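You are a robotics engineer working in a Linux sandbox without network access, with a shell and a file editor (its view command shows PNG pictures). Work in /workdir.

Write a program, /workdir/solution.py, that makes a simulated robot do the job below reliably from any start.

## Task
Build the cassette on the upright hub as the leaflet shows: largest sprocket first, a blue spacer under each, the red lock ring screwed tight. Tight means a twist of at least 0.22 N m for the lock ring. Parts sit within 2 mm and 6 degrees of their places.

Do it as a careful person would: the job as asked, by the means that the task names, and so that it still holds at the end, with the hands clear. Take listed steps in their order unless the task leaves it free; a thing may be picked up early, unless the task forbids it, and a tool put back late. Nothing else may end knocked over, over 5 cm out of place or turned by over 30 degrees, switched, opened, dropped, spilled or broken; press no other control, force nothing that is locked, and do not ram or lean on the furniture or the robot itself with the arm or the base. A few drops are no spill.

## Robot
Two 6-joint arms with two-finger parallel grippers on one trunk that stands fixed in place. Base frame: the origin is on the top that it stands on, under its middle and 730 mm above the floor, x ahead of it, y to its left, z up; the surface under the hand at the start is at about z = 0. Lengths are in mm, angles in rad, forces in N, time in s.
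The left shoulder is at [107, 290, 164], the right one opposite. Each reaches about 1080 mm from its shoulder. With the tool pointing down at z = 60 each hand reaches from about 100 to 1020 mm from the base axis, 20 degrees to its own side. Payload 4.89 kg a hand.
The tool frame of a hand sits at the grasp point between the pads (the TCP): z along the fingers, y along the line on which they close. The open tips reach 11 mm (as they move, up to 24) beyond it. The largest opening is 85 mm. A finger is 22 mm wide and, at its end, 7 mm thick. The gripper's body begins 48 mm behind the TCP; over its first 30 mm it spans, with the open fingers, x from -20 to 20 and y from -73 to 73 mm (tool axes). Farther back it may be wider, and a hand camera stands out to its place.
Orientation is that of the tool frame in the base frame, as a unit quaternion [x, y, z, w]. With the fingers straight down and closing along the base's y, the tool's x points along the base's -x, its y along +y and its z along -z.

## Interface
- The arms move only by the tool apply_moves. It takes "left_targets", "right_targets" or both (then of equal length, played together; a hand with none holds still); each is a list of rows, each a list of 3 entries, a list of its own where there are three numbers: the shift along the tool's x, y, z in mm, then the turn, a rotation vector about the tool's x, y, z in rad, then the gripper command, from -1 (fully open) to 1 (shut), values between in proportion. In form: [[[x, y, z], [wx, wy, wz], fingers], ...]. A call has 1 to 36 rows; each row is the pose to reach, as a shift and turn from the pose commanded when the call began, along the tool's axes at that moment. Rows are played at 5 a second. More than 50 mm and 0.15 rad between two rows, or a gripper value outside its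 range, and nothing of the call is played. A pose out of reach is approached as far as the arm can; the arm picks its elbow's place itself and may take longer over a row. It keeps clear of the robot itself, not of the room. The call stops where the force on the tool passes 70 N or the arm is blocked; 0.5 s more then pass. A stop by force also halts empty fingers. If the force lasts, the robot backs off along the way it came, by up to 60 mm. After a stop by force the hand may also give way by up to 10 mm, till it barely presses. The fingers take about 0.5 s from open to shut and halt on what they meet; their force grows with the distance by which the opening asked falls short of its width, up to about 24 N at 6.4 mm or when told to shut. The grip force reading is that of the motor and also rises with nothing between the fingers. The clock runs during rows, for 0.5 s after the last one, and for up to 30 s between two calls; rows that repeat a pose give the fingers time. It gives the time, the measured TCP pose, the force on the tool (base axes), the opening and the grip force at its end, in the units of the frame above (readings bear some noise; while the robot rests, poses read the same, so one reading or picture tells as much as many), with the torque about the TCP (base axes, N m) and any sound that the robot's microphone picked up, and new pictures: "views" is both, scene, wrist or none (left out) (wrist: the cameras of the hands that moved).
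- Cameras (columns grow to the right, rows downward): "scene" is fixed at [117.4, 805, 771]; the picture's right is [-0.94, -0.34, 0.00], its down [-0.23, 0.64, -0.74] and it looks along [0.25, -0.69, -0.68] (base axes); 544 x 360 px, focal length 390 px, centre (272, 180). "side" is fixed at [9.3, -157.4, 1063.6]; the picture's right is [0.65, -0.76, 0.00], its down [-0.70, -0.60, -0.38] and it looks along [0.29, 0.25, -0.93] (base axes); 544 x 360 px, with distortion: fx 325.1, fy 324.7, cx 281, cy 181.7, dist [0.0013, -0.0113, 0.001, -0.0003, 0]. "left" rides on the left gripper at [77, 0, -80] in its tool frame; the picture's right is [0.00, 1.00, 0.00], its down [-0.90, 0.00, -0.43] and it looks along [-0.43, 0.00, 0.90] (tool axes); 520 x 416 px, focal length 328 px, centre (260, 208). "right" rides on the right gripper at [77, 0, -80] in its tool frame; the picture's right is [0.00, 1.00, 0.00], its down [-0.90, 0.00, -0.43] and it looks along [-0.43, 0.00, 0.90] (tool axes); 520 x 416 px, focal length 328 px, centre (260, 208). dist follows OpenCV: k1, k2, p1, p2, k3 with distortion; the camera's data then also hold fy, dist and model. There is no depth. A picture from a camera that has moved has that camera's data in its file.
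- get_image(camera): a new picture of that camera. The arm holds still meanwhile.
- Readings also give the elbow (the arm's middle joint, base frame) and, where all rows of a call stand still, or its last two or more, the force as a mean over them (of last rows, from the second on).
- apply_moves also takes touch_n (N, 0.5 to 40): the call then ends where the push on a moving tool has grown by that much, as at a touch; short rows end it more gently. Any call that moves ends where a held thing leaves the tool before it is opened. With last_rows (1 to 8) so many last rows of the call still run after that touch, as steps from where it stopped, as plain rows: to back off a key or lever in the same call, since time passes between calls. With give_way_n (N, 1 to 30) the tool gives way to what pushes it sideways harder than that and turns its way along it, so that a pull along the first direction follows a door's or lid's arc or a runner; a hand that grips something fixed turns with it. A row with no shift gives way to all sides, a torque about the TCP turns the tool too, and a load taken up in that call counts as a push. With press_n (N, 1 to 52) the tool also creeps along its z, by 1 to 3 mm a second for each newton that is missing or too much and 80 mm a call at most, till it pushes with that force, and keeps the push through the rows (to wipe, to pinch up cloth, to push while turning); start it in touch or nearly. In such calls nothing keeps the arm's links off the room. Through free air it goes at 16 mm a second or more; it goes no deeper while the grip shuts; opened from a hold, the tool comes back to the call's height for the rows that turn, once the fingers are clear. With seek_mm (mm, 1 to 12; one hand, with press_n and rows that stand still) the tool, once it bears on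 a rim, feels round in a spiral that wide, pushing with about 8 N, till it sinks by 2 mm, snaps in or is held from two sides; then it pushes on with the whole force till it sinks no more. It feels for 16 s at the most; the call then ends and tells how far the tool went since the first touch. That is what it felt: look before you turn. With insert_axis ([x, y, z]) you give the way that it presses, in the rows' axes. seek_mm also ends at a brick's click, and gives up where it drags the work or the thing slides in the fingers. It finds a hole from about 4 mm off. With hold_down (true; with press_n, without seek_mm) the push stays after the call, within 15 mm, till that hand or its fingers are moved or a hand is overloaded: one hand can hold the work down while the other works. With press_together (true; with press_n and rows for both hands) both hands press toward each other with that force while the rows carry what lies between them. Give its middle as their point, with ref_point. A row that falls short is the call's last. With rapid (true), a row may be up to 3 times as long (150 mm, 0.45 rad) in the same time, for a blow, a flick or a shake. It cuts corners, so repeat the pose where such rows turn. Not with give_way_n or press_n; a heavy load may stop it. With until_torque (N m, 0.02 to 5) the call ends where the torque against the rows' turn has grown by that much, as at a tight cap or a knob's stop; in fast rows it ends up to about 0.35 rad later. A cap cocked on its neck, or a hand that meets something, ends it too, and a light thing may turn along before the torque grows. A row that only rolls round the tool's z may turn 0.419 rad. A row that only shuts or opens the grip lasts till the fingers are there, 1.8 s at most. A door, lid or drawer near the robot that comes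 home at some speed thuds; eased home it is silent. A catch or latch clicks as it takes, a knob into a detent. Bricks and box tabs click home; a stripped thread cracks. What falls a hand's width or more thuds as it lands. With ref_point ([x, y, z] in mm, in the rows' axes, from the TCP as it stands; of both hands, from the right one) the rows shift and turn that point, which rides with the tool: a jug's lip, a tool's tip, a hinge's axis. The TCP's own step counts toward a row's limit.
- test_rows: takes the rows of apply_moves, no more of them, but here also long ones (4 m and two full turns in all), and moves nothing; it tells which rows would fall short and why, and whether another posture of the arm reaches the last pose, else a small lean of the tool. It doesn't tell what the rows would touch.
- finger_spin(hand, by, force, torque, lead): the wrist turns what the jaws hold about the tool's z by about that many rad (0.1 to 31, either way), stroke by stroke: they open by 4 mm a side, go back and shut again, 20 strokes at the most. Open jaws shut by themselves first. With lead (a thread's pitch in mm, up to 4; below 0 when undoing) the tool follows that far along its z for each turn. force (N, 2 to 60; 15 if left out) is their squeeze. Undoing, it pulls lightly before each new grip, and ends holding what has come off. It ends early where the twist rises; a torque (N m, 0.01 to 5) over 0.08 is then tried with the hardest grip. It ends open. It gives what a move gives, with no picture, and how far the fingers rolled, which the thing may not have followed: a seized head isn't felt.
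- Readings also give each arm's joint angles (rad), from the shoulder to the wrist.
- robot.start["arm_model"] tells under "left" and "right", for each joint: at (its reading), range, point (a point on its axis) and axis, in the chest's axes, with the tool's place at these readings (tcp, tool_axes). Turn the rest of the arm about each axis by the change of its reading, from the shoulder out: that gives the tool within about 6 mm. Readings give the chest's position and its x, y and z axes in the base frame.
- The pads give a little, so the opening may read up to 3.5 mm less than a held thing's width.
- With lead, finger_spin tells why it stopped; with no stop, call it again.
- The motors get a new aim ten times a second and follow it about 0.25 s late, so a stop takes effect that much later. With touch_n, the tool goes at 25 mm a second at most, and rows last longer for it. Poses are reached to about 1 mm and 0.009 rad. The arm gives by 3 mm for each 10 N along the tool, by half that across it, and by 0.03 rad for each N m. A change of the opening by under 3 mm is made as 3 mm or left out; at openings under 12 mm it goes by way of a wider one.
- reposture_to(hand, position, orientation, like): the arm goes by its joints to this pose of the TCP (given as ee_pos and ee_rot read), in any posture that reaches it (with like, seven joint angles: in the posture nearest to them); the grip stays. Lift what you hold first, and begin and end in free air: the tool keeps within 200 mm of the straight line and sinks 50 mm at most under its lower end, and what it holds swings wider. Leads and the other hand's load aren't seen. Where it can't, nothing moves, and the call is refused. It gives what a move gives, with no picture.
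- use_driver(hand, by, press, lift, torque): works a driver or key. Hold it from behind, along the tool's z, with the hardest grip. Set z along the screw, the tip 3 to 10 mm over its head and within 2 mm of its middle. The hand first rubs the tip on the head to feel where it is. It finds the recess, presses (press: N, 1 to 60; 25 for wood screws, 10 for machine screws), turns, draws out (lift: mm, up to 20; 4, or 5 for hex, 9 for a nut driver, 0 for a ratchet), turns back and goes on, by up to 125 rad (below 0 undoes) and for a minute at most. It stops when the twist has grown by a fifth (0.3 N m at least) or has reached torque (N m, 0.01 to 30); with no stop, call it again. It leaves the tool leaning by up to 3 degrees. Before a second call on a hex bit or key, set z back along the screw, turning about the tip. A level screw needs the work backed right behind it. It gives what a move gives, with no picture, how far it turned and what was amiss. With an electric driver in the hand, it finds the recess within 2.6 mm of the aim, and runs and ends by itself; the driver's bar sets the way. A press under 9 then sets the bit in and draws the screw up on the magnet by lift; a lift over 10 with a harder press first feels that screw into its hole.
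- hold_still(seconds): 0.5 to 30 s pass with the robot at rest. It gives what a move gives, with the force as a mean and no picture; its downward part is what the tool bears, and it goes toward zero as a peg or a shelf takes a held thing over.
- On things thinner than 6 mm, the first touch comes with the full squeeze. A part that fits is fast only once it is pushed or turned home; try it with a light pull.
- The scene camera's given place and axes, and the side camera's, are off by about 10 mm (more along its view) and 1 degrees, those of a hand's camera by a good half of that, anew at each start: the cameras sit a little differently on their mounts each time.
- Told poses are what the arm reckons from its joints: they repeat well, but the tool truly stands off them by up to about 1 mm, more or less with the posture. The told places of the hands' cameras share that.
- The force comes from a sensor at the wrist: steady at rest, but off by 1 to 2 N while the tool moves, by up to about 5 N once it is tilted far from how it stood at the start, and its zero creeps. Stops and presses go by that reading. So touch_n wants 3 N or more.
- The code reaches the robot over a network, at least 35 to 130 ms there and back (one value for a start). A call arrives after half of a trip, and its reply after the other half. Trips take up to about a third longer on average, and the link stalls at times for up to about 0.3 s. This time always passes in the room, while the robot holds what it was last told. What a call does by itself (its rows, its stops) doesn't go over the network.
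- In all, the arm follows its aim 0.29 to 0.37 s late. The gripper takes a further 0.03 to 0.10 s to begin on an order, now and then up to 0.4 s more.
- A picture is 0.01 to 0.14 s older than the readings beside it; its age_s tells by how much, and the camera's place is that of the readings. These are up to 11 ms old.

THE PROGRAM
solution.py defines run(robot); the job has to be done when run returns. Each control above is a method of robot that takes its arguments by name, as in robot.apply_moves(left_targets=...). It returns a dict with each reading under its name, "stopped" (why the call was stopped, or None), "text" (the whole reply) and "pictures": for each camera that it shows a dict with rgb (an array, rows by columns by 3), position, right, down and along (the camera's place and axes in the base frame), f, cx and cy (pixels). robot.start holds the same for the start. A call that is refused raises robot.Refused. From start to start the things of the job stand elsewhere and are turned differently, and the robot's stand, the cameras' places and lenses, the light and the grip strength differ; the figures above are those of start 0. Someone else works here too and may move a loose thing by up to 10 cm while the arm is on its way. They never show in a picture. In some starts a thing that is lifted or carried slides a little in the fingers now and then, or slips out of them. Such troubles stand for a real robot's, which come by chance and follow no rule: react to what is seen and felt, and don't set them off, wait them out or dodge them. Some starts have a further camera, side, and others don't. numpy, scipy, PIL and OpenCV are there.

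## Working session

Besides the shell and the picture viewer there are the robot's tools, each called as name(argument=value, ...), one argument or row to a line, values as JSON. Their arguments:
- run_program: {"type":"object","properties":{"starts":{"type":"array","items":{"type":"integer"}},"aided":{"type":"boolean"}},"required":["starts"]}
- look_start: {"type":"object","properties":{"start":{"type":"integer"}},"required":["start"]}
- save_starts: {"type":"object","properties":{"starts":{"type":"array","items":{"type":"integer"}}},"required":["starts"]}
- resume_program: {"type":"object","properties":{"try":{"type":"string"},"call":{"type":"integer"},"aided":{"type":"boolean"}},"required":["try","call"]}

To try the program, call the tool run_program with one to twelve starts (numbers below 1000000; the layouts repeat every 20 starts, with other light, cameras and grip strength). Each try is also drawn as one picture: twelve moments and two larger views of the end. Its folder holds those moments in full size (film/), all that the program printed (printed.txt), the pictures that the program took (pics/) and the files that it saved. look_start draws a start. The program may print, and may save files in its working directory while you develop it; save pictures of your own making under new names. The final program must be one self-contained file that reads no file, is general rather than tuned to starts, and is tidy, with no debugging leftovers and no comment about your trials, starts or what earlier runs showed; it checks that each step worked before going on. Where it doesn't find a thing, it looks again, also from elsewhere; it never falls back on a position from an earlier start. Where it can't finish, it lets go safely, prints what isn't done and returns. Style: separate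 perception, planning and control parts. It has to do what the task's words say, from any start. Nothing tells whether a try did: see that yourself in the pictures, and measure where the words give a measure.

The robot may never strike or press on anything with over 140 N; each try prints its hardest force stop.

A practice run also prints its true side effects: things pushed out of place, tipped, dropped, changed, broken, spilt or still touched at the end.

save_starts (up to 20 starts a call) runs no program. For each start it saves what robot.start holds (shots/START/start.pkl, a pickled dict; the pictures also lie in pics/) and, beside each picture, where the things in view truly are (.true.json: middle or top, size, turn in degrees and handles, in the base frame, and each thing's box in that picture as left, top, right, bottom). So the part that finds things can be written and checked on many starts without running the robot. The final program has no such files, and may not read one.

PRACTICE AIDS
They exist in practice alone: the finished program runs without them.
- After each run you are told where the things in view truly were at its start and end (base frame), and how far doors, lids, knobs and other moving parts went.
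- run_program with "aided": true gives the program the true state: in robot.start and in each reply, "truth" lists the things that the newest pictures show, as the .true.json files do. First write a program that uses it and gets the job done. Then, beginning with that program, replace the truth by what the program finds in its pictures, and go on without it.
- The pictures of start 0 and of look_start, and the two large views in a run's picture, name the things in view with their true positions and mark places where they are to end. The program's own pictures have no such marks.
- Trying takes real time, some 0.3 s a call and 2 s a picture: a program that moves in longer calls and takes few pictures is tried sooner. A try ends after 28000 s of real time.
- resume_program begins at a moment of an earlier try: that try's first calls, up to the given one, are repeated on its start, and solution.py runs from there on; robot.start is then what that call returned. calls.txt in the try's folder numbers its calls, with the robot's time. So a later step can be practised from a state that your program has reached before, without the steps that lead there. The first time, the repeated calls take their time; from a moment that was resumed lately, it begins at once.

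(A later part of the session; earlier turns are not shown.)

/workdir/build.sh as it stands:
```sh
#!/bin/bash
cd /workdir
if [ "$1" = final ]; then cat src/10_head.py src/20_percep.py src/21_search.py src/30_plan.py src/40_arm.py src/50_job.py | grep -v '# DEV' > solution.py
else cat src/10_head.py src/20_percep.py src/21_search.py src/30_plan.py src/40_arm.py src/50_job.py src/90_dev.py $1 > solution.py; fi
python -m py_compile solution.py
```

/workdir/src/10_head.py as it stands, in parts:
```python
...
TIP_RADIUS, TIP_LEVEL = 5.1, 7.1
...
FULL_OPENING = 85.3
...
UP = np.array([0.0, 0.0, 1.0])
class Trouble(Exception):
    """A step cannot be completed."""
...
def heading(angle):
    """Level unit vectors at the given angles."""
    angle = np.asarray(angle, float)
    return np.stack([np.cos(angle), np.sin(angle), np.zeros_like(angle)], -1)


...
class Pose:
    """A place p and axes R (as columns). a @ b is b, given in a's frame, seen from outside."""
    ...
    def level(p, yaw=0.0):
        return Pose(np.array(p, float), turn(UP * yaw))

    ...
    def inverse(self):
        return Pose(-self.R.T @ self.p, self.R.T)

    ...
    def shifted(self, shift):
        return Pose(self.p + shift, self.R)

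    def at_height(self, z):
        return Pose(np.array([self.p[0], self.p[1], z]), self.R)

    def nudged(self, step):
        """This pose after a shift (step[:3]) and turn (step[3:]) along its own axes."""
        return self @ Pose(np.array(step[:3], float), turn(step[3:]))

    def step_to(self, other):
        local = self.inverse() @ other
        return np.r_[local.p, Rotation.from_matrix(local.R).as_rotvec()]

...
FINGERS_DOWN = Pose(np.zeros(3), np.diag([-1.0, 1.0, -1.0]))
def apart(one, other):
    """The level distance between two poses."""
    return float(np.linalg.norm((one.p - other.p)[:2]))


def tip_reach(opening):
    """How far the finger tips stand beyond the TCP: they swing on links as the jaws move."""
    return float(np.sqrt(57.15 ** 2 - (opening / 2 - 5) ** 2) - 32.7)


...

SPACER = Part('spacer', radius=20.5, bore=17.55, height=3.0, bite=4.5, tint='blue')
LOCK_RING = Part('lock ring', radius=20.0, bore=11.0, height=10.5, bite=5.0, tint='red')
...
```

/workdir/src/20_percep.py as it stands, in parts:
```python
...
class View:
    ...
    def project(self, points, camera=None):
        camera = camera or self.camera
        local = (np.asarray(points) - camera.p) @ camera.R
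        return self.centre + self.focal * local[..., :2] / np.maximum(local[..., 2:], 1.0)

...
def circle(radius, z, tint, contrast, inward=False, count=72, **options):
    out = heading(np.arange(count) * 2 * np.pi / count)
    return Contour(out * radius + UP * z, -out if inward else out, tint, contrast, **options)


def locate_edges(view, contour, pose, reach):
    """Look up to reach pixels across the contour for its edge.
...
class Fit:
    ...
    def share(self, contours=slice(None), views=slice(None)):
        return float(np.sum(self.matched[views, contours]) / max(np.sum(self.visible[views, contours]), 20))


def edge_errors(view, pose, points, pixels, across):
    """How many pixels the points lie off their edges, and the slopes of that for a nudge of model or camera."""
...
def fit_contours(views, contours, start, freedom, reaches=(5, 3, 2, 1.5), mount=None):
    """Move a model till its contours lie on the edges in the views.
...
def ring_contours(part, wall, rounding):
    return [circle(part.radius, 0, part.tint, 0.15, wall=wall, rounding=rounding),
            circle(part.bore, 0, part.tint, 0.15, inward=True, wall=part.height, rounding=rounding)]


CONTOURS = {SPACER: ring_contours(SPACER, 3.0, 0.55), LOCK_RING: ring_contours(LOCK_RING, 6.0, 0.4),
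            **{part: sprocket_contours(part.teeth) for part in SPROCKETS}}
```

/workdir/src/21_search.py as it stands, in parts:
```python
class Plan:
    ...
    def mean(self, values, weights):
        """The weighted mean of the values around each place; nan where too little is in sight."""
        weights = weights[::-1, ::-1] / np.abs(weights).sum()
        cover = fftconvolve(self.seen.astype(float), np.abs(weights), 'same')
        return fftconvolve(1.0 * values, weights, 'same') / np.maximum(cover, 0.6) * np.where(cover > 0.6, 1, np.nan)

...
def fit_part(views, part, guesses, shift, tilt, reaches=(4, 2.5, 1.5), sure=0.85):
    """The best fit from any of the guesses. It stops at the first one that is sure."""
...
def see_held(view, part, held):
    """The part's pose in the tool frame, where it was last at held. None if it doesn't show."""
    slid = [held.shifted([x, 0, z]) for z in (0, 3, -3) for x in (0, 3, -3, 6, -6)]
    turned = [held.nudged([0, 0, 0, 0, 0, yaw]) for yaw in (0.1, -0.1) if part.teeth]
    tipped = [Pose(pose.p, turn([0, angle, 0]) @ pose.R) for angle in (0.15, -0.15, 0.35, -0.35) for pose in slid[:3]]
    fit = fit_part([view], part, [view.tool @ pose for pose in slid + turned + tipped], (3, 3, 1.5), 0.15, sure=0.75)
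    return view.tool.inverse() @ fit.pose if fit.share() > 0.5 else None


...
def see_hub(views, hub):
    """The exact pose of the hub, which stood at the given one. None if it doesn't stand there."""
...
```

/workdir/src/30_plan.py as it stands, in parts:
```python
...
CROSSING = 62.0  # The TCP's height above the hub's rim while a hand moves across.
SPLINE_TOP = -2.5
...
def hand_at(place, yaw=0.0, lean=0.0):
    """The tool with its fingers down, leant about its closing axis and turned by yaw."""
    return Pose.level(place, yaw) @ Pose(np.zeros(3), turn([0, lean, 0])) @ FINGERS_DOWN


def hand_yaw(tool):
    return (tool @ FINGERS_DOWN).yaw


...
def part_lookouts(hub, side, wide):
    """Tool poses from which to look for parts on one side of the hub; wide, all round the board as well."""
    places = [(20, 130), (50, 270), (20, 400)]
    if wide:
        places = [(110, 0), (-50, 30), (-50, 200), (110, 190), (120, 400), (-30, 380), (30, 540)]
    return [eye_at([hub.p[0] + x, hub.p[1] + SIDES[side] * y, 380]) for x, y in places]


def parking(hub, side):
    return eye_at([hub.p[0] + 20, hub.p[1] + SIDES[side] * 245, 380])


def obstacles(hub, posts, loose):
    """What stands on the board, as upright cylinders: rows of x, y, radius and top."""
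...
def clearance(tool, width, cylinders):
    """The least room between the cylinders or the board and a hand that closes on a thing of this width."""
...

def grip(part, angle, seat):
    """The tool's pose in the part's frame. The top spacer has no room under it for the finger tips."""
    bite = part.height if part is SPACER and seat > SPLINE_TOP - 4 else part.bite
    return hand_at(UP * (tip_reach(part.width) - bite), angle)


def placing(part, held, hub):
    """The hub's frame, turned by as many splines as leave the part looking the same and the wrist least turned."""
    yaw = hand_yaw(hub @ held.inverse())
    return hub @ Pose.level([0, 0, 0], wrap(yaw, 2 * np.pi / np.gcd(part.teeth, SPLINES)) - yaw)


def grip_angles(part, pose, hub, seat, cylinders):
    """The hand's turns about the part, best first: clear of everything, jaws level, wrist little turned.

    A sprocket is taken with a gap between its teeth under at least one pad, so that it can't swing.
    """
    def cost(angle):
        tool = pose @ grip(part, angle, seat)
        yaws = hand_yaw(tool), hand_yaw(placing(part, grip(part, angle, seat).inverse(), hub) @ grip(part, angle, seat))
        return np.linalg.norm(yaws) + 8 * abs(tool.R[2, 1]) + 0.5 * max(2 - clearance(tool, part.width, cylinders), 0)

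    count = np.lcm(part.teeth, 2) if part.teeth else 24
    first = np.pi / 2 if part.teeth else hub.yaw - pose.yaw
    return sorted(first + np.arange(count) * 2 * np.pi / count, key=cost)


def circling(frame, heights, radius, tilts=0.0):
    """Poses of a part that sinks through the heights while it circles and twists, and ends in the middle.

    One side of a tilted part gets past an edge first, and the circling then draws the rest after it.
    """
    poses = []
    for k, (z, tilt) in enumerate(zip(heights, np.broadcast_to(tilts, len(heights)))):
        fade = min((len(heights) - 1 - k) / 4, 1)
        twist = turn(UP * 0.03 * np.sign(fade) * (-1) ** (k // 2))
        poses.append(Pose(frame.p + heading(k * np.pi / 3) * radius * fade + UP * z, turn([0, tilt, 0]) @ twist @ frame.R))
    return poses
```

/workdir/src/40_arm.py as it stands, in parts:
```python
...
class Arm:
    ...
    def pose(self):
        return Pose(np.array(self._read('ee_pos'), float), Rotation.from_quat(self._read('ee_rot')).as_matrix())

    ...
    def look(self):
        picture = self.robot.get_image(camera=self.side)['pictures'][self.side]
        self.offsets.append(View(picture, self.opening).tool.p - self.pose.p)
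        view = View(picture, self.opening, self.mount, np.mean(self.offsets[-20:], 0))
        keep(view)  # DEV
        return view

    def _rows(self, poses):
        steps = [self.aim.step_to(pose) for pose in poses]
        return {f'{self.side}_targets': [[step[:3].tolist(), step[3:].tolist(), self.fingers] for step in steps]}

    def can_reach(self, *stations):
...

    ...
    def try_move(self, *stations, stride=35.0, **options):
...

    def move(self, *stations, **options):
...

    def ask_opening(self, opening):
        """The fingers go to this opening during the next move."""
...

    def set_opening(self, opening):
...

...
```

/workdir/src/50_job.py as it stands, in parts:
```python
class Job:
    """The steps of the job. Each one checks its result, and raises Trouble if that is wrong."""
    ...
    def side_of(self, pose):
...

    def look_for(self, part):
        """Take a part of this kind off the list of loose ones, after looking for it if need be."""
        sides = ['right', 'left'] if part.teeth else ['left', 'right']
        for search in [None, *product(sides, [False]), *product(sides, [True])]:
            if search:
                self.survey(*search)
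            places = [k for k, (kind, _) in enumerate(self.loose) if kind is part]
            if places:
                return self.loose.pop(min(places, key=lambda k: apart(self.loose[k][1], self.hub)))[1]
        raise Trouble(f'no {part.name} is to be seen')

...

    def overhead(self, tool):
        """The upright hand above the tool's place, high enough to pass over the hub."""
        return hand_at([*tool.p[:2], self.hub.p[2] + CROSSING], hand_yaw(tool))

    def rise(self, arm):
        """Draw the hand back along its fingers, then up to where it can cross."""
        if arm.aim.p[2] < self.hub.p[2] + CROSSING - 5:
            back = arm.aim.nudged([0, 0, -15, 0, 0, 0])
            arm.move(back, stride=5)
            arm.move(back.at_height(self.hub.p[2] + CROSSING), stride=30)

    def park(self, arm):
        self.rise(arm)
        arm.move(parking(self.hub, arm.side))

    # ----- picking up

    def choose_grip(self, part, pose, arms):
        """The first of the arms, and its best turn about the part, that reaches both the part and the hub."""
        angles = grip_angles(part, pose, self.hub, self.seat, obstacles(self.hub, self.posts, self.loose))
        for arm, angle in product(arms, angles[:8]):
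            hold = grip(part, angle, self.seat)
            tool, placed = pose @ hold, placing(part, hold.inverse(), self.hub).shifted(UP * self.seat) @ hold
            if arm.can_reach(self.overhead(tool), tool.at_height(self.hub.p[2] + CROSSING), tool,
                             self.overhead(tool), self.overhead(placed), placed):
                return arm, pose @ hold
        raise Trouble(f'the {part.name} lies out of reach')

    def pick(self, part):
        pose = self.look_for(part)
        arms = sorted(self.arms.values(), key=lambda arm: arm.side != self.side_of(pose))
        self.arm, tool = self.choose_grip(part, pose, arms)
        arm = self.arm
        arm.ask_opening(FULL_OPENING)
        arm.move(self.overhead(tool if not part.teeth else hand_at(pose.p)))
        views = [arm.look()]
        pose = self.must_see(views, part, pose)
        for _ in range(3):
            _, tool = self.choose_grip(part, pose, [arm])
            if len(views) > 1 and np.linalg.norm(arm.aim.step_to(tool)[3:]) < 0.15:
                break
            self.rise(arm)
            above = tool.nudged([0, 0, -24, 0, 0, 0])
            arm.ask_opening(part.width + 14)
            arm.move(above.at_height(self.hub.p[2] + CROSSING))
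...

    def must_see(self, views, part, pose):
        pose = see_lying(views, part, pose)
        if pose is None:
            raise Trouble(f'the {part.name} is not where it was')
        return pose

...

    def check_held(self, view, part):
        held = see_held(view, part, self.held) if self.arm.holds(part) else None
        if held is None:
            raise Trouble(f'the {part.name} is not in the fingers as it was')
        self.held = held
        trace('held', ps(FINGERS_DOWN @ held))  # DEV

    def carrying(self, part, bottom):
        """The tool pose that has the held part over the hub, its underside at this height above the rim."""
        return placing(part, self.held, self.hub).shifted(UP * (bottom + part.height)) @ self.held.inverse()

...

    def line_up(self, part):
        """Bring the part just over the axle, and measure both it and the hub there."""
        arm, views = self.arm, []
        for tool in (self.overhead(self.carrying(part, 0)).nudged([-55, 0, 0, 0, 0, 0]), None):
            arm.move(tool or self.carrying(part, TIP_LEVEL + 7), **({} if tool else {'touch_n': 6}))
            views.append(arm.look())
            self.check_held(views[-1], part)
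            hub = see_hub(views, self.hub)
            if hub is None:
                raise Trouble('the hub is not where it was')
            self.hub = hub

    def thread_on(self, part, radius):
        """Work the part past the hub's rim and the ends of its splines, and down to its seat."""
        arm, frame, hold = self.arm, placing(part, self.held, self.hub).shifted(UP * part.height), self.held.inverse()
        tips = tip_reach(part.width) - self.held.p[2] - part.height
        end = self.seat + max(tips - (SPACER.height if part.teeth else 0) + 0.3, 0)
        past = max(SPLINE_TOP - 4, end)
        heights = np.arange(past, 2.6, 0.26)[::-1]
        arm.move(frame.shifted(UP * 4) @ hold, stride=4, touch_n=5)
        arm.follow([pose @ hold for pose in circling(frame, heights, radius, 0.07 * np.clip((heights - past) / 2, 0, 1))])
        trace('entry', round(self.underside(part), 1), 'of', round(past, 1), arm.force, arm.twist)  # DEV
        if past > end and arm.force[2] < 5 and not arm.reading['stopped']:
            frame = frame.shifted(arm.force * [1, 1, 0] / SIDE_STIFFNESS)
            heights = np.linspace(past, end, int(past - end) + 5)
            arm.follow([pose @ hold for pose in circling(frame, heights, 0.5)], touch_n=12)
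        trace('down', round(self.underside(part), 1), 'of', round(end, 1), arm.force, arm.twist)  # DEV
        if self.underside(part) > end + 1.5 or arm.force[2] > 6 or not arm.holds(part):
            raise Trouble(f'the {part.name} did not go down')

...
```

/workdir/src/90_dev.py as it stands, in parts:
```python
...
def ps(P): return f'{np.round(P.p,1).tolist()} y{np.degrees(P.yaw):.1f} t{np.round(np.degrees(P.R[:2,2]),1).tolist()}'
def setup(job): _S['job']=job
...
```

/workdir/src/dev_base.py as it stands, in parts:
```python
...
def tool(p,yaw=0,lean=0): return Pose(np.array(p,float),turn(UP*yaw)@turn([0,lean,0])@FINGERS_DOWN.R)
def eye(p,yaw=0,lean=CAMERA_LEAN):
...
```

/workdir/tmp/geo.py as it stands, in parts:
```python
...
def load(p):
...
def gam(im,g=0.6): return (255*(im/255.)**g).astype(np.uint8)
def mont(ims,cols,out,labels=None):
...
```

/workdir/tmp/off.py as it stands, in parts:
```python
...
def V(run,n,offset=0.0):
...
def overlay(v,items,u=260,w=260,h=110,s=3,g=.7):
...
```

run_program(
  starts=[0],
  aided=true,
)

```text
start 0: the program ran to its end; ended at 23 s after 277 calls; force stops 0; side effects: none; picture: runs/014_start0/film.png
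truly, at the start (base frame, mm): cassette spacer middle [220.0, 235.0, 26.0], turned -90.0 degrees; eighteen tooth sprocket middle [417.0, -40.0, 25.0], turned -90.0 degrees; cassette spacer middle [220.0, 325.0, 26.0], turned -90.0 degrees; seventeen tooth sprocket middle [213.0, -145.0, 25.0], turned -73.0 degrees; cassette spacer middle [220.0, 415.0, 26.0], turned -90.0 degrees; sixteen tooth sprocket middle [417.0, -250.0, 25.0], turned -56.0 degrees; cassette spacer middle [315.0, 235.0, 26.0], turned -90.0 degrees; fifteen tooth sprocket middle [315.0, -145.0, 25.0], turned -39.0 degrees; cassette spacer middle [315.0, 325.0, 26.0], turned -90.0 degrees; fourteen tooth sprocket middle [417.0, -145.0, 25.0], turned -22.0 degrees; cassette spacer middle [315.0, 415.0, 26.0], turned -90.0 degrees; thirteen tooth sprocket middle [213.0, -40.0, 25.0], turned -5.0 degrees; cassette spacer middle [410.0, 235.0, 26.0], turned -90.0 degrees; twelve tooth sprocket middle [315.0, -250.0, 25.0], turned 12.0 degrees; cassette spacer middle [410.0, 325.0, 26.0], turned -90.0 degrees; eleven tooth sprocket middle [315.0, -40.0, 25.0], turned 29.0 degrees
truly, at the end (base frame, mm): cassette spacer middle [220.0, 235.0, 26.0], turned -90.0 degrees; eighteen tooth sprocket middle [417.0, -40.0, 25.0], turned -90.0 degrees; cassette spacer middle [220.0, 325.0, 26.0], turned -90.0 degrees; seventeen tooth sprocket middle [213.0, -145.0, 25.0], turned -73.0 degrees; cassette spacer middle [220.0, 415.0, 26.0], turned -90.0 degrees; sixteen tooth sprocket middle [417.0, -250.0, 25.0], turned -56.0 degrees; cassette spacer middle [315.0, 235.0, 26.0], turned -90.0 degrees; fifteen tooth sprocket middle [315.0, -145.0, 25.0], turned -39.0 degrees; cassette spacer middle [315.0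, 325.0, 26.0], turned -90.0 degrees; fourteen tooth sprocket middle [417.0, -145.0, 25.0], turned -22.0 degrees; cassette spacer middle [315.0, 415.0, 26.0], turned -90.0 degrees; thirteen tooth sprocket middle [213.0, -40.0, 25.0], turned -5.0 degrees; cassette spacer middle [410.0, 235.0, 26.0], turned -90.0 degrees; twelve tooth sprocket middle [315.0, -250.0, 25.0], turned 12.0 degrees; cassette spacer middle [410.0, 325.0, 26.0], turned -90.0 degrees; eleven tooth sprocket middle [315.0, -40.0, 25.0], turned 29.0 degrees
```

```bash
cd /workdir && cat runs/014_start0/map.txt
```

```text
left (220, 325) 111111122233 3 333322222111
left (220, 415) 111111111111 1 111111111111
left (220, 235) ............ . ..........22
left (270, 415) 222333333333 3 333333333333
left (170, 350) 111111111111 1 111111111111
left (270, 365) 223333333333 3 333333333333
right (220, 325) 222223333333 3 333.33333...
right (220, 415) 222223333333 3 333332222222
right (315, -250) 2........... . ............
right (213, -145) 222......... . ............
right (250, -260) 2........... . ............
left hand would fall short: row 1, 2, 3 (row 1: the arm would meet the robot's body; short by 6.0 mm and 0.052 rad; no clear posture reaches the last pose from here; it does with the tool turned by [0.262, 0.0, 0.0] rad about the base axes)
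left hand would fall short: row 2, 3 (row 2: joint 6 at its end (1 is at the shoulder); short by 1.0 mm and 0.087 rad; another posture of the arm reaches the last pose)
right hand would fall short: row 3 (row 3: the arm would meet the other arm; short by 92.0 mm and 0.0 rad; another posture of the arm reaches the last pose)
```

```bash
cd /workdir && cat > tmp/t.py <<'E'
exec(open('tmp/off.py').read())
import cv2
ims=[cv2.imread(f'shots/{s}/pics/'+n)[...,::-1] for s in (0,) for n in sorted(os.listdir(f'shots/{s}/pics')) if n.endswith('png')] if os.path.exists('shots/0/pics') else []
print(os.listdir('shots/0'),os.listdir('pics')[:12])
E
python tmp/t.py; python - <<'E'
import pickle,numpy as np
for s in range(20):
    try: d=pickle.load(open(f'/workdir/shots/{s}/start.pkl','rb'))
    except Exception as e: print(s,e); continue
    print(s,d['left_ee_pos'],d['right_ee_pos'],{k:np.round(v['position']).tolist() for k,v in d['pictures'].items() if k in('scene','side')})
m=d['arm_model']; print([ (j['point'],j['axis'],j['range']) for j in m['left']['joints']] if 'joints' in m['left'] else m['left'])
E
```

```text
['start.pkl', 'pics'] []
0 [577.4, 465.3, 273.8] [573.6, -158.8, 340.9] {'scene': [117.0, 805.0, 771.0], 'side': [9.0, -157.0, 1064.0]}
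1 [510.0, 421.4, 300.4] [555.9, -76.1, 324.4] {'scene': [272.0, -672.0, 701.0], 'side': [-33.0, 750.0, 700.0]}
2 [525.0, 198.4, 364.0] [574.3, -273.8, 321.0] {'scene': [-50.0, 953.0, 1513.0], 'side': [76.0, 95.0, 1067.0]}
3 [505.2, 317.8, 372.9] [547.8, -120.3, 325.0] {'scene': [55.0, 775.0, 714.0], 'side': [457.0, -638.0, 713.0]}
4 [574.6, 389.4, 345.3] [539.0, -154.4, 378.4] {'scene': [148.0, 881.0, 701.0], 'side': [136.0, -663.0, 701.0]}
5 [620.1, 473.8, 316.2] [553.8, -88.0, 272.8] {'scene': [309.0, 941.0, 1187.0], 'side': [10.0, -707.0, 562.0]}
6 [523.8, 316.9, 328.8] [551.4, -102.8, 326.9] {'scene': [-262.0, 978.0, 1550.0], 'side': [186.0, 676.0, 951.0]}
7 [583.1, 372.8, 306.2] [541.5, -146.9, 333.1] {'scene': [347.0, -960.0, 885.0], 'side': [-338.0, 1289.0, 1107.0]}
8 [582.0, 238.1, 344.2] [594.1, -258.6, 361.6] {'scene': [10.0, 767.0, 705.0], 'side': [-229.0, 1348.0, 1115.0]}
9 [514.2, 419.2, 311.1] [460.8, -114.6, 381.6] {'scene': [319.0, -629.0, 771.0], 'side': [-4.0, -122.0, 1060.0]}
10 [454.5, 329.0, 283.4] [557.8, -63.0, 341.4] {'scene': [-90.0, 1052.0, 952.0], 'side': [515.0, -597.0, 743.0]}
11 [629.6, 477.8, 273.0] [551.6, -102.9, 285.5] {'scene': [385.0, -908.0, 1573.0], 'side': [46.0, 37.0, 1117.0]}
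12 [485.1, 377.5, 367.0] [546.7, -126.2, 356.0] {'scene': [60.0, 823.0, 685.0], 'side': [112.0, -970.0, 872.0]}
13 [497.4, 331.5, 336.0] [554.2, -91.1, 273.2] {'scene': [112.0, -979.0, 1466.0], 'side': [-46.0, -86.0, 1046.0]}
14 [575.3, 429.5, 303.9] [554.6, -84.9, 277.0] {'scene': [133.0, 814.0, 767.0], 'side': [13.0, -65.0, 1068.0]}
15 [626.0, 458.4, 282.9] [547.6, -121.9, 308.4] {'scene': [55.0, 840.0, 714.0], 'side': [241.0, -645.0, 713.0]}
16 [483.0, 285.7, 378.7] [557.6, -61.1, 284.1] {'scene': [256.0, 752.0, 777.0], 'side': [26.0, 146.0, 1061.0]}
17 [613.5, 488.3, 338.5] [556.0, -73.7, 302.8] {'scene': [-86.0, 15.0, 820.0], 'side': [192.0, -1056.0, 1469.0]}
18 [506.8, 392.5, 305.7] [470.8, -59.2, 378.7] {'scene': [456.0, -595.0, 776.0], 'side': [32.0, 274.0, 1060.0]}
19 [589.7, 456.8, 364.8] [538.1, -158.3, 320.2] {'scene': [461.0, -967.0, 1531.0], 'side': [7.0, 918.0, 564.0]}
{'at': [-0.32446, 0.05201, 0.0, 1.47184, 1.52489, 1.57097, -0.32515], 'range': [[-2.96706, 2.96706], [-1.65806, 1.95477], [0.0, 0.0], [0.03491, 2.86234], [-1.15192, 4.76475], [-2.96706, 2.96706], [-3.05433, 3.05433]], 'point': [[60.0, 420.0, 0.0], [104.0, 289.2, 0.0], [104.0, 289.2, 0.0], [83.2, 420.4, 424.5], [454.3, 545.2, 442.8], [494.8, 424.9, 442.8], [589.7, 456.8, 342.9]], 'axis': [[0.0, 0.0, -1.0], [-0.3188, 0.9478, 0.0], [0.0, 0.0, 0.0], [-0.3188, 0.9478, 0.0], [0.3188, -0.9478, 0.0], [0.9478, 0.3188, 0.001], [-0.0009, -0.0004, 1.0]], 'slides': [False, False, False, False, False, False, False], 'tcp': [589.8, 456.8, 200.9], 'tool_axes': [[-1.0, 0.0007, -0.0009], [0.0007, 1.0, 0.0004], [0.0009, 0.0004, -1.0]]}
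```

View /workdir/start0/pics/000_side.png

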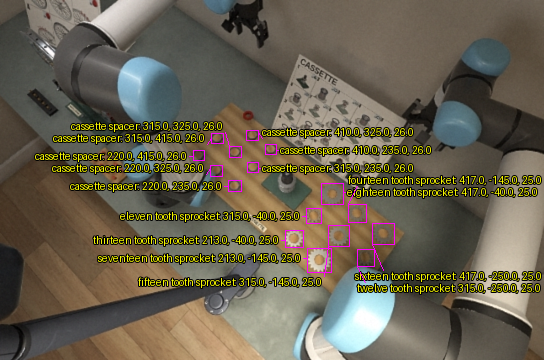

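```bash
cd /workdir && cat > src/dev8.py <<'E'
def run(robot):
    job=Job(robot); setup(job); job.hub=Pose.level([335,95,133.5],-np.pi/2)
    for arm in job.arms.values(): arm.move(arm.aim.at_height(max(arm.aim.p[2],330)),parking(job.hub,arm.side))
    why={}
    def code(arm,*st):
        t=robot.test_rows(**arm._rows(st))['text']
        if 'fall short' not in t: return '.'
        return 'b' if "robot's body" in t else 'o' if 'other arm' in t else 'j'
    out=open('map.txt','w')
    L,R=job.arms['left'],job.arms['right']
    for p in [(220,325),(220,415)]:
        for lean in (.2,.4,.6):
            print('left',p,lean,''.join(code(L,hand_at([350,p[1],200],np.radians(y)),hand_at([*p,44],np.radians(y),lean).nudged([0,0,-100,0,0,0]),hand_at([*p,44],np.radians(y),lean)) for y in range(-90,91,30)),file=out)
    for q in [(520,480,450),(480,620,450),(380,720,450),(450,480,620)]:
        ok=L.try_move(hand_at(q))
        for p in [(220,325),(220,415),(270,365),(270,415)]:
            print('right',q,ok,p,''.join(code(R,job.overhead(hand_at([330,200,44],np.radians(y/2))),job.overhead(hand_at([*p,44],np.radians(y))),hand_at([*p,44],np.radians(y))) for y in range(-90,181,30)),L.reading['left_elbow'],file=out)
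E
./build.sh src/dev8.py
```

```text
(no output)
```

run_program(
  starts=[0],
  aided=true,
)

```text
start 0: the program ran to its end; ended at 26 s after 208 calls; force stops 0; side effects: none; picture: runs/015_start0/film.png
truly, at the start (base frame, mm): cassette spacer middle [220.0, 235.0, 26.0], turned -90.0 degrees; eighteen tooth sprocket middle [417.0, -40.0, 25.0], turned -90.0 degrees; cassette spacer middle [220.0, 325.0, 26.0], turned -90.0 degrees; seventeen tooth sprocket middle [213.0, -145.0, 25.0], turned -73.0 degrees; cassette spacer middle [220.0, 415.0, 26.0], turned -90.0 degrees; sixteen tooth sprocket middle [417.0, -250.0, 25.0], turned -56.0 degrees; cassette spacer middle [315.0, 235.0, 26.0], turned -90.0 degrees; fifteen tooth sprocket middle [315.0, -145.0, 25.0], turned -39.0 degrees; cassette spacer middle [315.0, 325.0, 26.0], turned -90.0 degrees; fourteen tooth sprocket middle [417.0, -145.0, 25.0], turned -22.0 degrees; cassette spacer middle [315.0, 415.0, 26.0], turned -90.0 degrees; thirteen tooth sprocket middle [213.0, -40.0, 25.0], turned -5.0 degrees; cassette spacer middle [410.0, 235.0, 26.0], turned -90.0 degrees; twelve tooth sprocket middle [315.0, -250.0, 25.0], turned 12.0 degrees; cassette spacer middle [410.0, 325.0, 26.0], turned -90.0 degrees; eleven tooth sprocket middle [315.0, -40.0, 25.0], turned 29.0 degrees
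truly, at the end (base frame, mm): cassette spacer middle [220.0, 235.0, 26.0], turned -90.0 degrees; eighteen tooth sprocket middle [417.0, -40.0, 25.0], turned -90.0 degrees; cassette spacer middle [220.0, 325.0, 26.0], turned -90.0 degrees; seventeen tooth sprocket middle [213.0, -145.0, 25.0], turned -73.0 degrees; cassette spacer middle [220.0, 415.0, 26.0], turned -90.0 degrees; sixteen tooth sprocket middle [417.0, -250.0, 25.0], turned -56.0 degrees; cassette spacer middle [315.0, 235.0, 26.0], turned -90.0 degrees; fifteen tooth sprocket middle [315.0, -145.0, 25.0], turned -39.0 degrees; cassette spacer middle [315.0, 325.0, 26.0], turned -90.0 degrees; fourteen tooth sprocket middle [417.0, -145.0, 25.0], turned -22.0 degrees; cassette spacer middle [315.0, 415.0, 26.0], turned -90.0 degrees; thirteen tooth sprocket middle [213.0, -40.0, 25.0], turned -5.0 degrees; cassette spacer middle [410.0, 235.0, 26.0], turned -90.0 degrees; twelve tooth sprocket middle [315.0, -250.0, 25.0], turned 12.0 degrees; cassette spacer middle [410.0, 325.0, 26.0], turned -90.0 degrees; eleven tooth sprocket middle [315.0, -40.0, 25.0], turned 29.0 degrees
```

```bash
cd /workdir && cat runs/015_start0/map.txt
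```

```text
left (220, 325) 0.2 b..bbbb
left (220, 325) 0.4 ....bbb
left (220, 325) 0.6 ....bbb
left (220, 415) 0.2 bbbbbbb
left (220, 415) 0.4 bb..bbb
left (220, 415) 0.6 b....bb
right (520, 480, 450) True (220, 325) oooooooooo [33.0, 400.1, 587.9]
right (520, 480, 450) True (220, 415) oooooooooo [33.0, 400.1, 587.9]
right (520, 480, 450) True (270, 365) ...oo..... [33.0, 400.1, 587.9]
right (520, 480, 450) True (270, 415) .......... [33.0, 400.1, 587.9]
right (480, 620, 450) True (220, 325) oooooooooo [41.0, 393.1, 587.9]
right (480, 620, 450) True (220, 415) oooooooooo [41.0, 393.1, 587.9]
right (480, 620, 450) True (270, 365) oooooooooo [41.0, 393.1, 587.9]
right (480, 620, 450) True (270, 415) oooooooooo [41.0, 393.1, 587.9]
right (380, 720, 450) True (220, 325) oooooooooo [37.1, 365.0, 585.0]
right (380, 720, 450) True (220, 415) oooooooooo [37.1, 365.0, 585.0]
right (380, 720, 450) True (270, 365) oooooooooo [37.1, 365.0, 585.0]
right (380, 720, 450) True (270, 415) oooooooooo [37.1, 365.0, 585.0]
right (450, 480, 620) True (220, 325) oooooooooo [53.9, 409.2, 589.0]
right (450, 480, 620) True (220, 415) oooooooooo [53.9, 409.2, 589.0]
right (450, 480, 620) True (270, 365) .o.oo..o.. [53.9, 409.2, 589.0]
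right (450, 480, 620) True (270, 415) oooooooooo [53.9, 409.2, 589.0]
```

```bash
cd /workdir
cat > tmp/t.py <<'E'
exec(open('tmp/off.py').read())
import cv2
ims=[]
for s,n in [(2,'scene'),(6,'scene'),(7,'side'),(8,'side'),(5,'scene'),(15,'side')]:
    f=[x for x in os.listdir(f'shots/{s}/pics') if x.endswith(n+'.png')][0]; ims.append(gam(cv2.imread(f'shots/{s}/pics/'+f)[...,::-1],.75))
mont(ims,3,'tmp/a.png')
E
python tmp/t.py
```

```text
(no output)
```

View /workdir/tmp/a.png

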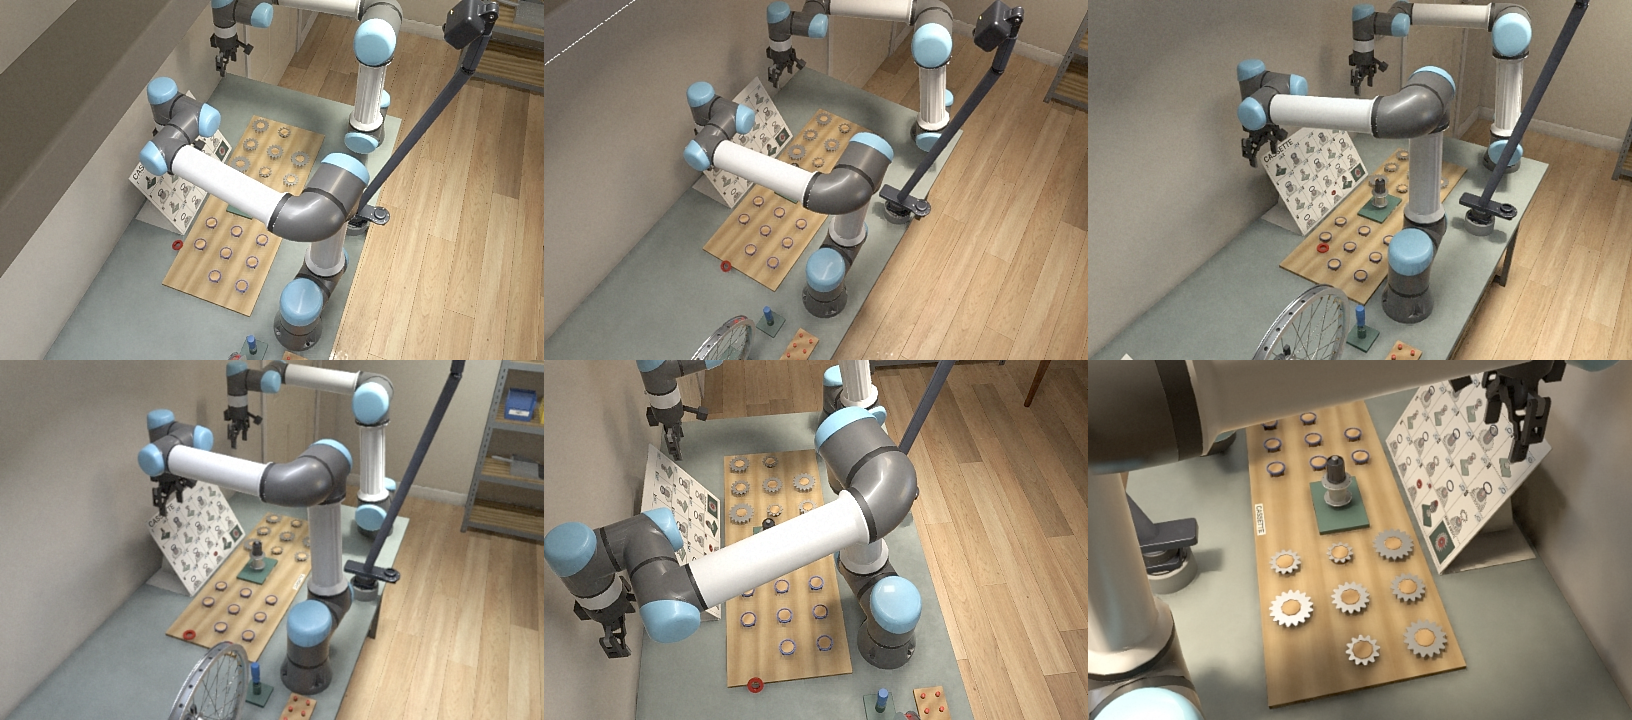

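```bash
cd /workdir; cat > tmp/t.py <<'E'
exec(open('tmp/off.py').read())
trace=lambda *a:None
ims=[]
for n in (20,30,40,50,60,70):
  out=[]
  for k in (n,n+1):
    v=V(13,k); held=Pose(**V(13,n).extra['held'])
    if k==n: out.append('prior '+str(np.round((FINGERS_DOWN@held).p,1)))
    for fz in (1.5,.2):
        f=fit_part([v],SPACER,[v.tool@held],(3,3,fz),.15); h=FINGERS_DOWN@v.tool.inverse()@f.pose
        out.append(f'{np.round(h.p,1)} {f.matched[0]}')
    if n in (40,60): u=v.project(f.pose.p); ims.append(overlay(v,[(CONTOURS[SPACER],f.pose)],u[0],u[1],70,5))
  print(n,*out)
mont(ims,2,'tmp/a.png')
E
python tmp/t.py
```

```text
20 prior [ -0.3   0.3 -18.1] [ -0.5   0.  -18.3] [42 56] [ -0.6   0.  -18.2] [42 56] [ -1.1  -0.1 -17.3] [37 64] [ -0.5   0.  -18.1] [43 58]
30 prior [ -0.4   0.3 -18. ] [ -0.5   0.  -18.3] [42 57] [ -0.7   0.  -18.1] [41 58] [ -1.1  -0.  -17.2] [31 63] [ -0.6   0.  -18. ] [37 62]
40 prior [ -0.5  -0.1 -17.8] [ -0.8  -0.  -18. ] [41 56] [ -0.9  -0.  -17.9] [41 57] [ -1.2  -0.  -17.2] [38 64] [ -0.7   0.  -17.8] [37 57]
50 prior [ -0.3   0.1 -18.3] [ -0.7   0.  -18. ] [39 55] [ -0.4   0.  -18.3] [40 55] [ -1.1  -0.1 -17.2] [33 64] [ -0.3  -0.  -18.3] [40 57]
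60 prior [ -0.5   0.6 -18.2] [ -0.3   0.1 -18.4] [45 55] [ -0.4   0.1 -18.2] [45 55] [ -1.2   0.  -16.9] [36 67] [ -0.3   0.1 -18.2] [42 58]
70 prior [ -0.5   0.4 -18.2] [ -0.7  -0.  -17.8] [41 56] [ -0.4   0.  -18.2] [45 54] [ -1.1   0.1 -17.2] [40 61] [ -0.4   0.2 -18.2] [40 57]
```

View /workdir/tmp/a.png

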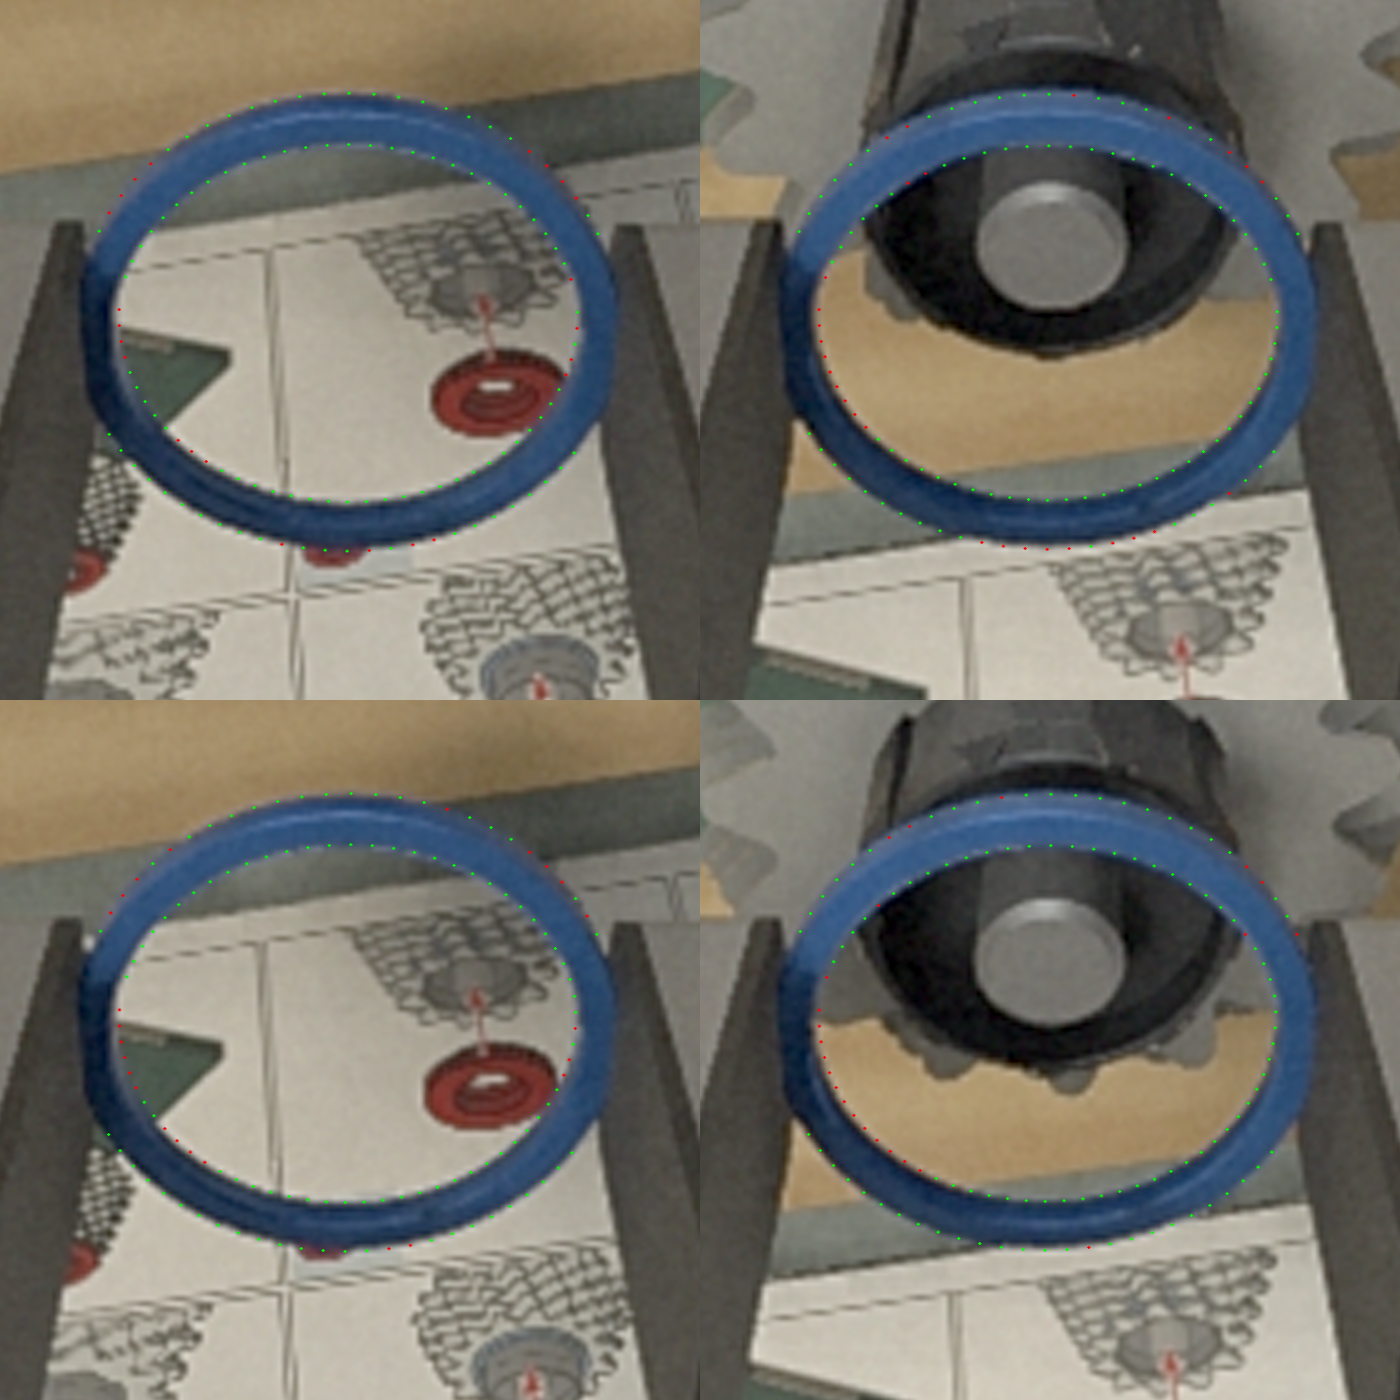

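```bash
cd /workdir && cat > tmp/t.py <<'E'
exec(open('tmp/off.py').read())
from scipy.optimize import minimize
trace=lambda *a:None
data=[]
for n in (20,30,40,50,60,70):
    held=Pose(**V(13,n).extra['held'])
    for k in (n,n+1): v=V(13,k); data.append(('held',v,v.tool@held))
    v=V(13,n-1); 
for n,p in zip((19,29,39,49,59,69),[(315,235),(410,235),(220,235),(315,325),(410,325),(315,415)]):
    data.append(('pre',V(13,n),Pose.level([*p,27])))
def C(ro,ri,wall,rnd): return [circle(ro,0,'blue',.15,wall=wall,rounding=rnd),circle(ri,0,'blue',.15,inward=True,wall=wall,rounding=rnd)]
def score(x,show=False):
    tot=[]
    for kind,v,P in data:
        c=C(*x); f=fit_contours([v],c,P,[3,3,.15 ,.02,.02,0],(3,2)); es=[]
        for cc in c:
            e=locate_edges(v,cc,f.pose,2); er=edge_errors(v,f.pose,*e[:3])[0][e[4]]; es.append(er)
        tot.append(np.mean(np.log1p((np.concatenate(es)/.5)**2)))
        if show:
            g=fit_contours([v],c,P,[3,3,1.5 ,.15,.15,0],(4,2.5,1.5))
            print(kind,[round(np.median(e),2) for e in es],round(f.share(),2),np.round(g.pose.p-P.p,1),round(np.degrees(g.pose.tilt),1))
    return np.mean(tot)
print(score([20.5,17.55,3,.55]))
r=minimize(score,[20.4,17.7,3,.6],method='Nelder-Mead',options=dict(maxfev=120,initial_simplex=np.array([20.4,17.7,3,.6])+np.r_[np.zeros((1,4)),np.eye(4)*.2])); print(r.x,r.fun); score(r.x,True)
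E
python tmp/t.py
```

```text
0.504525998500964
[20.46209393 17.64689131  3.09748625  0.64900947] 0.4414542876168409
held [np.float64(0.14), np.float64(0.17)] 0.9 [-0.2 -0.3 -0.1] 0.7
held [np.float64(0.07), np.float64(0.17)] 0.93 [-0.5 -0.2  0.6] 1.2
held [np.float64(0.13), np.float64(0.16)] 0.92 [-0.1 -0.3 -0.2] 0.8
held [np.float64(0.14), np.float64(0.13)] 0.9 [-0.5 -0.3  0.5] 1.2
held [np.float64(0.06), np.float64(0.15)] 0.88 [-0.3  0.1 -0.1] 0.7
held [np.float64(0.13), np.float64(0.12)] 0.91 [-0.5  0.1  0.5] 1.2
held [np.float64(0.13), np.float64(0.17)] 0.88 [-0.3 -0.1  0.2] 1.0
held [np.float64(0.15), np.float64(0.19)] 0.89 [-0.5 -0.1  0.8] 1.1
held [np.float64(0.12), np.float64(0.19)] 0.87 [-0.1 -0.5  0.2] 1.2
held [np.float64(0.06), np.float64(0.1)] 0.93 [-0.3 -0.5  0.8] 1.4
held [np.float64(0.08), np.float64(0.16)] 0.85 [-0.2 -0.4  0.4] 0.7
held [np.float64(0.02), np.float64(0.16)] 0.87 [-0.3 -0.3  0.8] 1.2
pre [np.float64(-0.25), np.float64(-0.41)] 0.94 [-0.1  0.2  0.1] 0.3
pre [np.float64(-0.25), np.float64(-0.24)] 0.94 [-0.1  0.1  0.2] 0.3
pre [np.float64(-0.16), np.float64(-0.13)] 0.93 [ 0.1 -0.1  0. ] 0.3
pre [np.float64(-0.13), np.float64(-0.24)] 0.96 [ 0.1 -0.  -0.2] 0.2
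pre [np.float64(-0.16), np.float64(-0.3)] 0.95 [-0.1  0.2 -0.1] 0.4
pre [np.float64(-0.05), np.float64(-0.13)] 0.94 [-0.1 -0.  -0. ] 0.6
```

```bash
cd /workdir && python - <<'E'
import re
def sub(f,*pairs):
    s=open(f).read()
    for a,b in pairs:
        assert a in s,(f,a)
        s=s.replace(a,b)
    open(f,'w').write(s)
sub('src/10_head.py',("radius=20.5, bore=17.55","radius=20.45, bore=17.7"))
sub('src/20_percep.py',("ring_contours(SPACER, 3.0, 0.55)","ring_contours(SPACER, 3.0, 0.65)"))
sub('src/21_search.py',("(3, 3, 1.5), 0.15, sure=0.75)","(3, 3, 0.3), 0.15, sure=0.78)"))
s=open('src/30_plan.py').read()
a=s.index('def grip(');b=s.index('def placing');c=s.index('def grip_angles');d=s.index('def circling')
s=s[:a]+s[b:c]+'''def grips(part, pose, hub, seat, cylinders):
    """The tool's poses in the part's frame, best first: clear of everything, jaws level, wrist little turned.

    A sprocket is taken with a gap between its teeth under at least one pad, so that it can't swing.
    The top spacer has no room under it for the finger tips. Near the robot only a leaning hand gets there.
    """
    def grip(angle, lean):
        bite = part.height if part is SPACER and seat > SPLINE_TOP - 4 else part.bite
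        return hand_at(UP * -1.5, angle, lean).nudged([0, 0, bite - 1.5 - tip_reach(part.width), 0, 0, 0])

    def cost(hold):
        tool = pose @ hold
        yaws = hand_yaw(tool), hand_yaw(placing(part, hold.inverse(), hub) @ hold)
        return np.linalg.norm(yaws) + 8 * abs(tool.R[2, 1]) + 0.5 * max(2 - clearance(tool, part.width, cylinders), 0)

    count = np.lcm(part.teeth, 2) if part.teeth else 24
    angles = (np.pi / 2 if part.teeth else hub.yaw - pose.yaw) + np.arange(count) * 2 * np.pi / count
    return [hold for lean in (0, 0.22, 0.4, 0.55) for hold in sorted((grip(a, lean) for a in angles), key=cost)[:5]]


def overhead(tool, hub):
    """The tool drawn back from a low pose, high enough to pass over the hub."""
    return tool.nudged([0, 0, -100, 0, 0, 0]).at_height(hub.p[2] + CROSSING)


'''+s[d:]
s=s.replace("(120, 400), (-30, 380), (30, 540)]","(120, 420), (0, 420)]").replace("(-50, 200)","(-40, 170)")
open('src/30_plan.py','w').write(s)

s=open('src/50_job.py').read()
a=s.index('    def overhead');b=s.index('    def must_see')
s=s[:a]+'''    def rise(self, arm):
        """Lift the hand straight out of the work, then to where it can cross."""
        if arm.aim.p[2] < self.hub.p[2] + CROSSING - 5:
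            rise = self.hub.p[2] + CROSSING - arm.aim.p[2] if apart(arm.aim, self.hub) < 40 else 15
            arm.move(arm.aim.shifted(UP * min(rise, 15)), stride=5)
            arm.move(overhead(arm.aim, self.hub) if rise == 15 else arm.aim.at_height(self.hub.p[2] + CROSSING), stride=30)

    def park(self, arm):
        self.rise(arm)
        arm.move(parking(self.hub, arm.side))

    # ----- picking up

    def choose_grip(self, part, pose, arms):
        """The first of the arms that reaches both the part and the hub, and its best pose on the part."""
        holds = grips(part, pose, self.hub, self.seat, obstacles(self.hub, self.posts, self.loose))
        for arm, hold in product(arms, holds):
            tool, placed = pose @ hold, placing(part, hold.inverse(), self.hub).shifted(UP * self.seat) @ hold
            if arm.can_reach(overhead(tool, self.hub), tool.shifted(UP * 25), tool,
                             overhead(tool, self.hub), overhead(placed, self.hub), placed):
                return arm, tool
        raise Trouble(f'the {part.name} lies out of reach')

    def pick(self, part):
        pose = self.look_for(part)
        arms = sorted(self.arms.values(), key=lambda arm: arm.side != self.side_of(pose))
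        self.arm, tool = self.choose_grip(part, pose, arms)
        arm = self.arm
        arm.ask_opening(FULL_OPENING)
        arm.move(overhead(tool, self.hub))
        views = [arm.look()]
        pose = self.must_see(views, part, pose)
        for _ in range(3):
            _, tool = self.choose_grip(part, pose, [arm])
            if len(views) > 1 and np.linalg.norm(arm.aim.step_to(tool)[3:]) < 0.15:
                break
            self.rise(arm)
            arm.ask_opening(part.width + 14)
            arm.move(overhead(tool, self.hub))
            arm.move(tool.shifted(pose.R[:, 2] * 24), touch_n=6)
            views = [views[0], arm.look()]
            pose = self.must_see(views, part, pose)
        trace('pick', part.name, ps(pose), 'hand', round(np.degrees(hand_yaw(tool))), round(np.pi - tool.tilt, 2))  # DEV
        arm.ask_opening(part.width + 8)
        arm.try_move(tool.shifted(pose.R[:, 2] * 12), tool, stride=4, touch_n=5)
        arm.set_opening(0)
        trace('grip', arm.opening, arm.force, np.round(tool.step_to(arm.pose)[:3], 1))  # DEV
        if not arm.holds(part):
            raise Trouble(f'the fingers missed the {part.name}')
        self.held, self.source = arm.pose.inverse() @ pose, tool
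        self.rise(arm)

'''+s[b:]
a=s.index('    def line_up');b=s.index('    def thread_on')
s=s[:a]+'''    def line_up(self, part):
        """Bring the part just over the axle. On the way the camera gets a free view of the hub."""
        arm, views = self.arm, []
        beyond = self.carrying(part, 36).shifted(55 * heading(hand_yaw(self.carrying(part, 0))))
        arm.move(beyond)
        self.measure(part, views)
        arm.move(self.carrying(part, 26), self.carrying(part, TIP_LEVEL + 7), touch_n=6)
        self.measure(part, views)

    def measure(self, part, views):
        """Add a view, and measure in it both the held part and the hub."""
        views.append(self.arm.look())
        held = see_held(views[-1], part, self.held) if self.arm.holds(part) else None
        if held is None:
            raise Trouble(f'the {part.name} is not in the fingers as it was')
        self.held = held
        trace('held', ps(FINGERS_DOWN @ held))  # DEV
        hub = see_hub(views, self.hub)
        if hub is None:
            raise Trouble('the hub is not where it was')
        self.hub = hub

'''+s[b:]
a=s.index('    def check_held');b=s.index('    def carrying')
s=s[:a]+s[b:]
s=s.replace("key=lambda k: apart(self.loose[k][1], self.hub)))[1]","key=lambda k: self.loose[k][1].p[0]))[1]")
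open('src/50_job.py','w').write(s)
E
./build.sh
```

```text
(no output)
```

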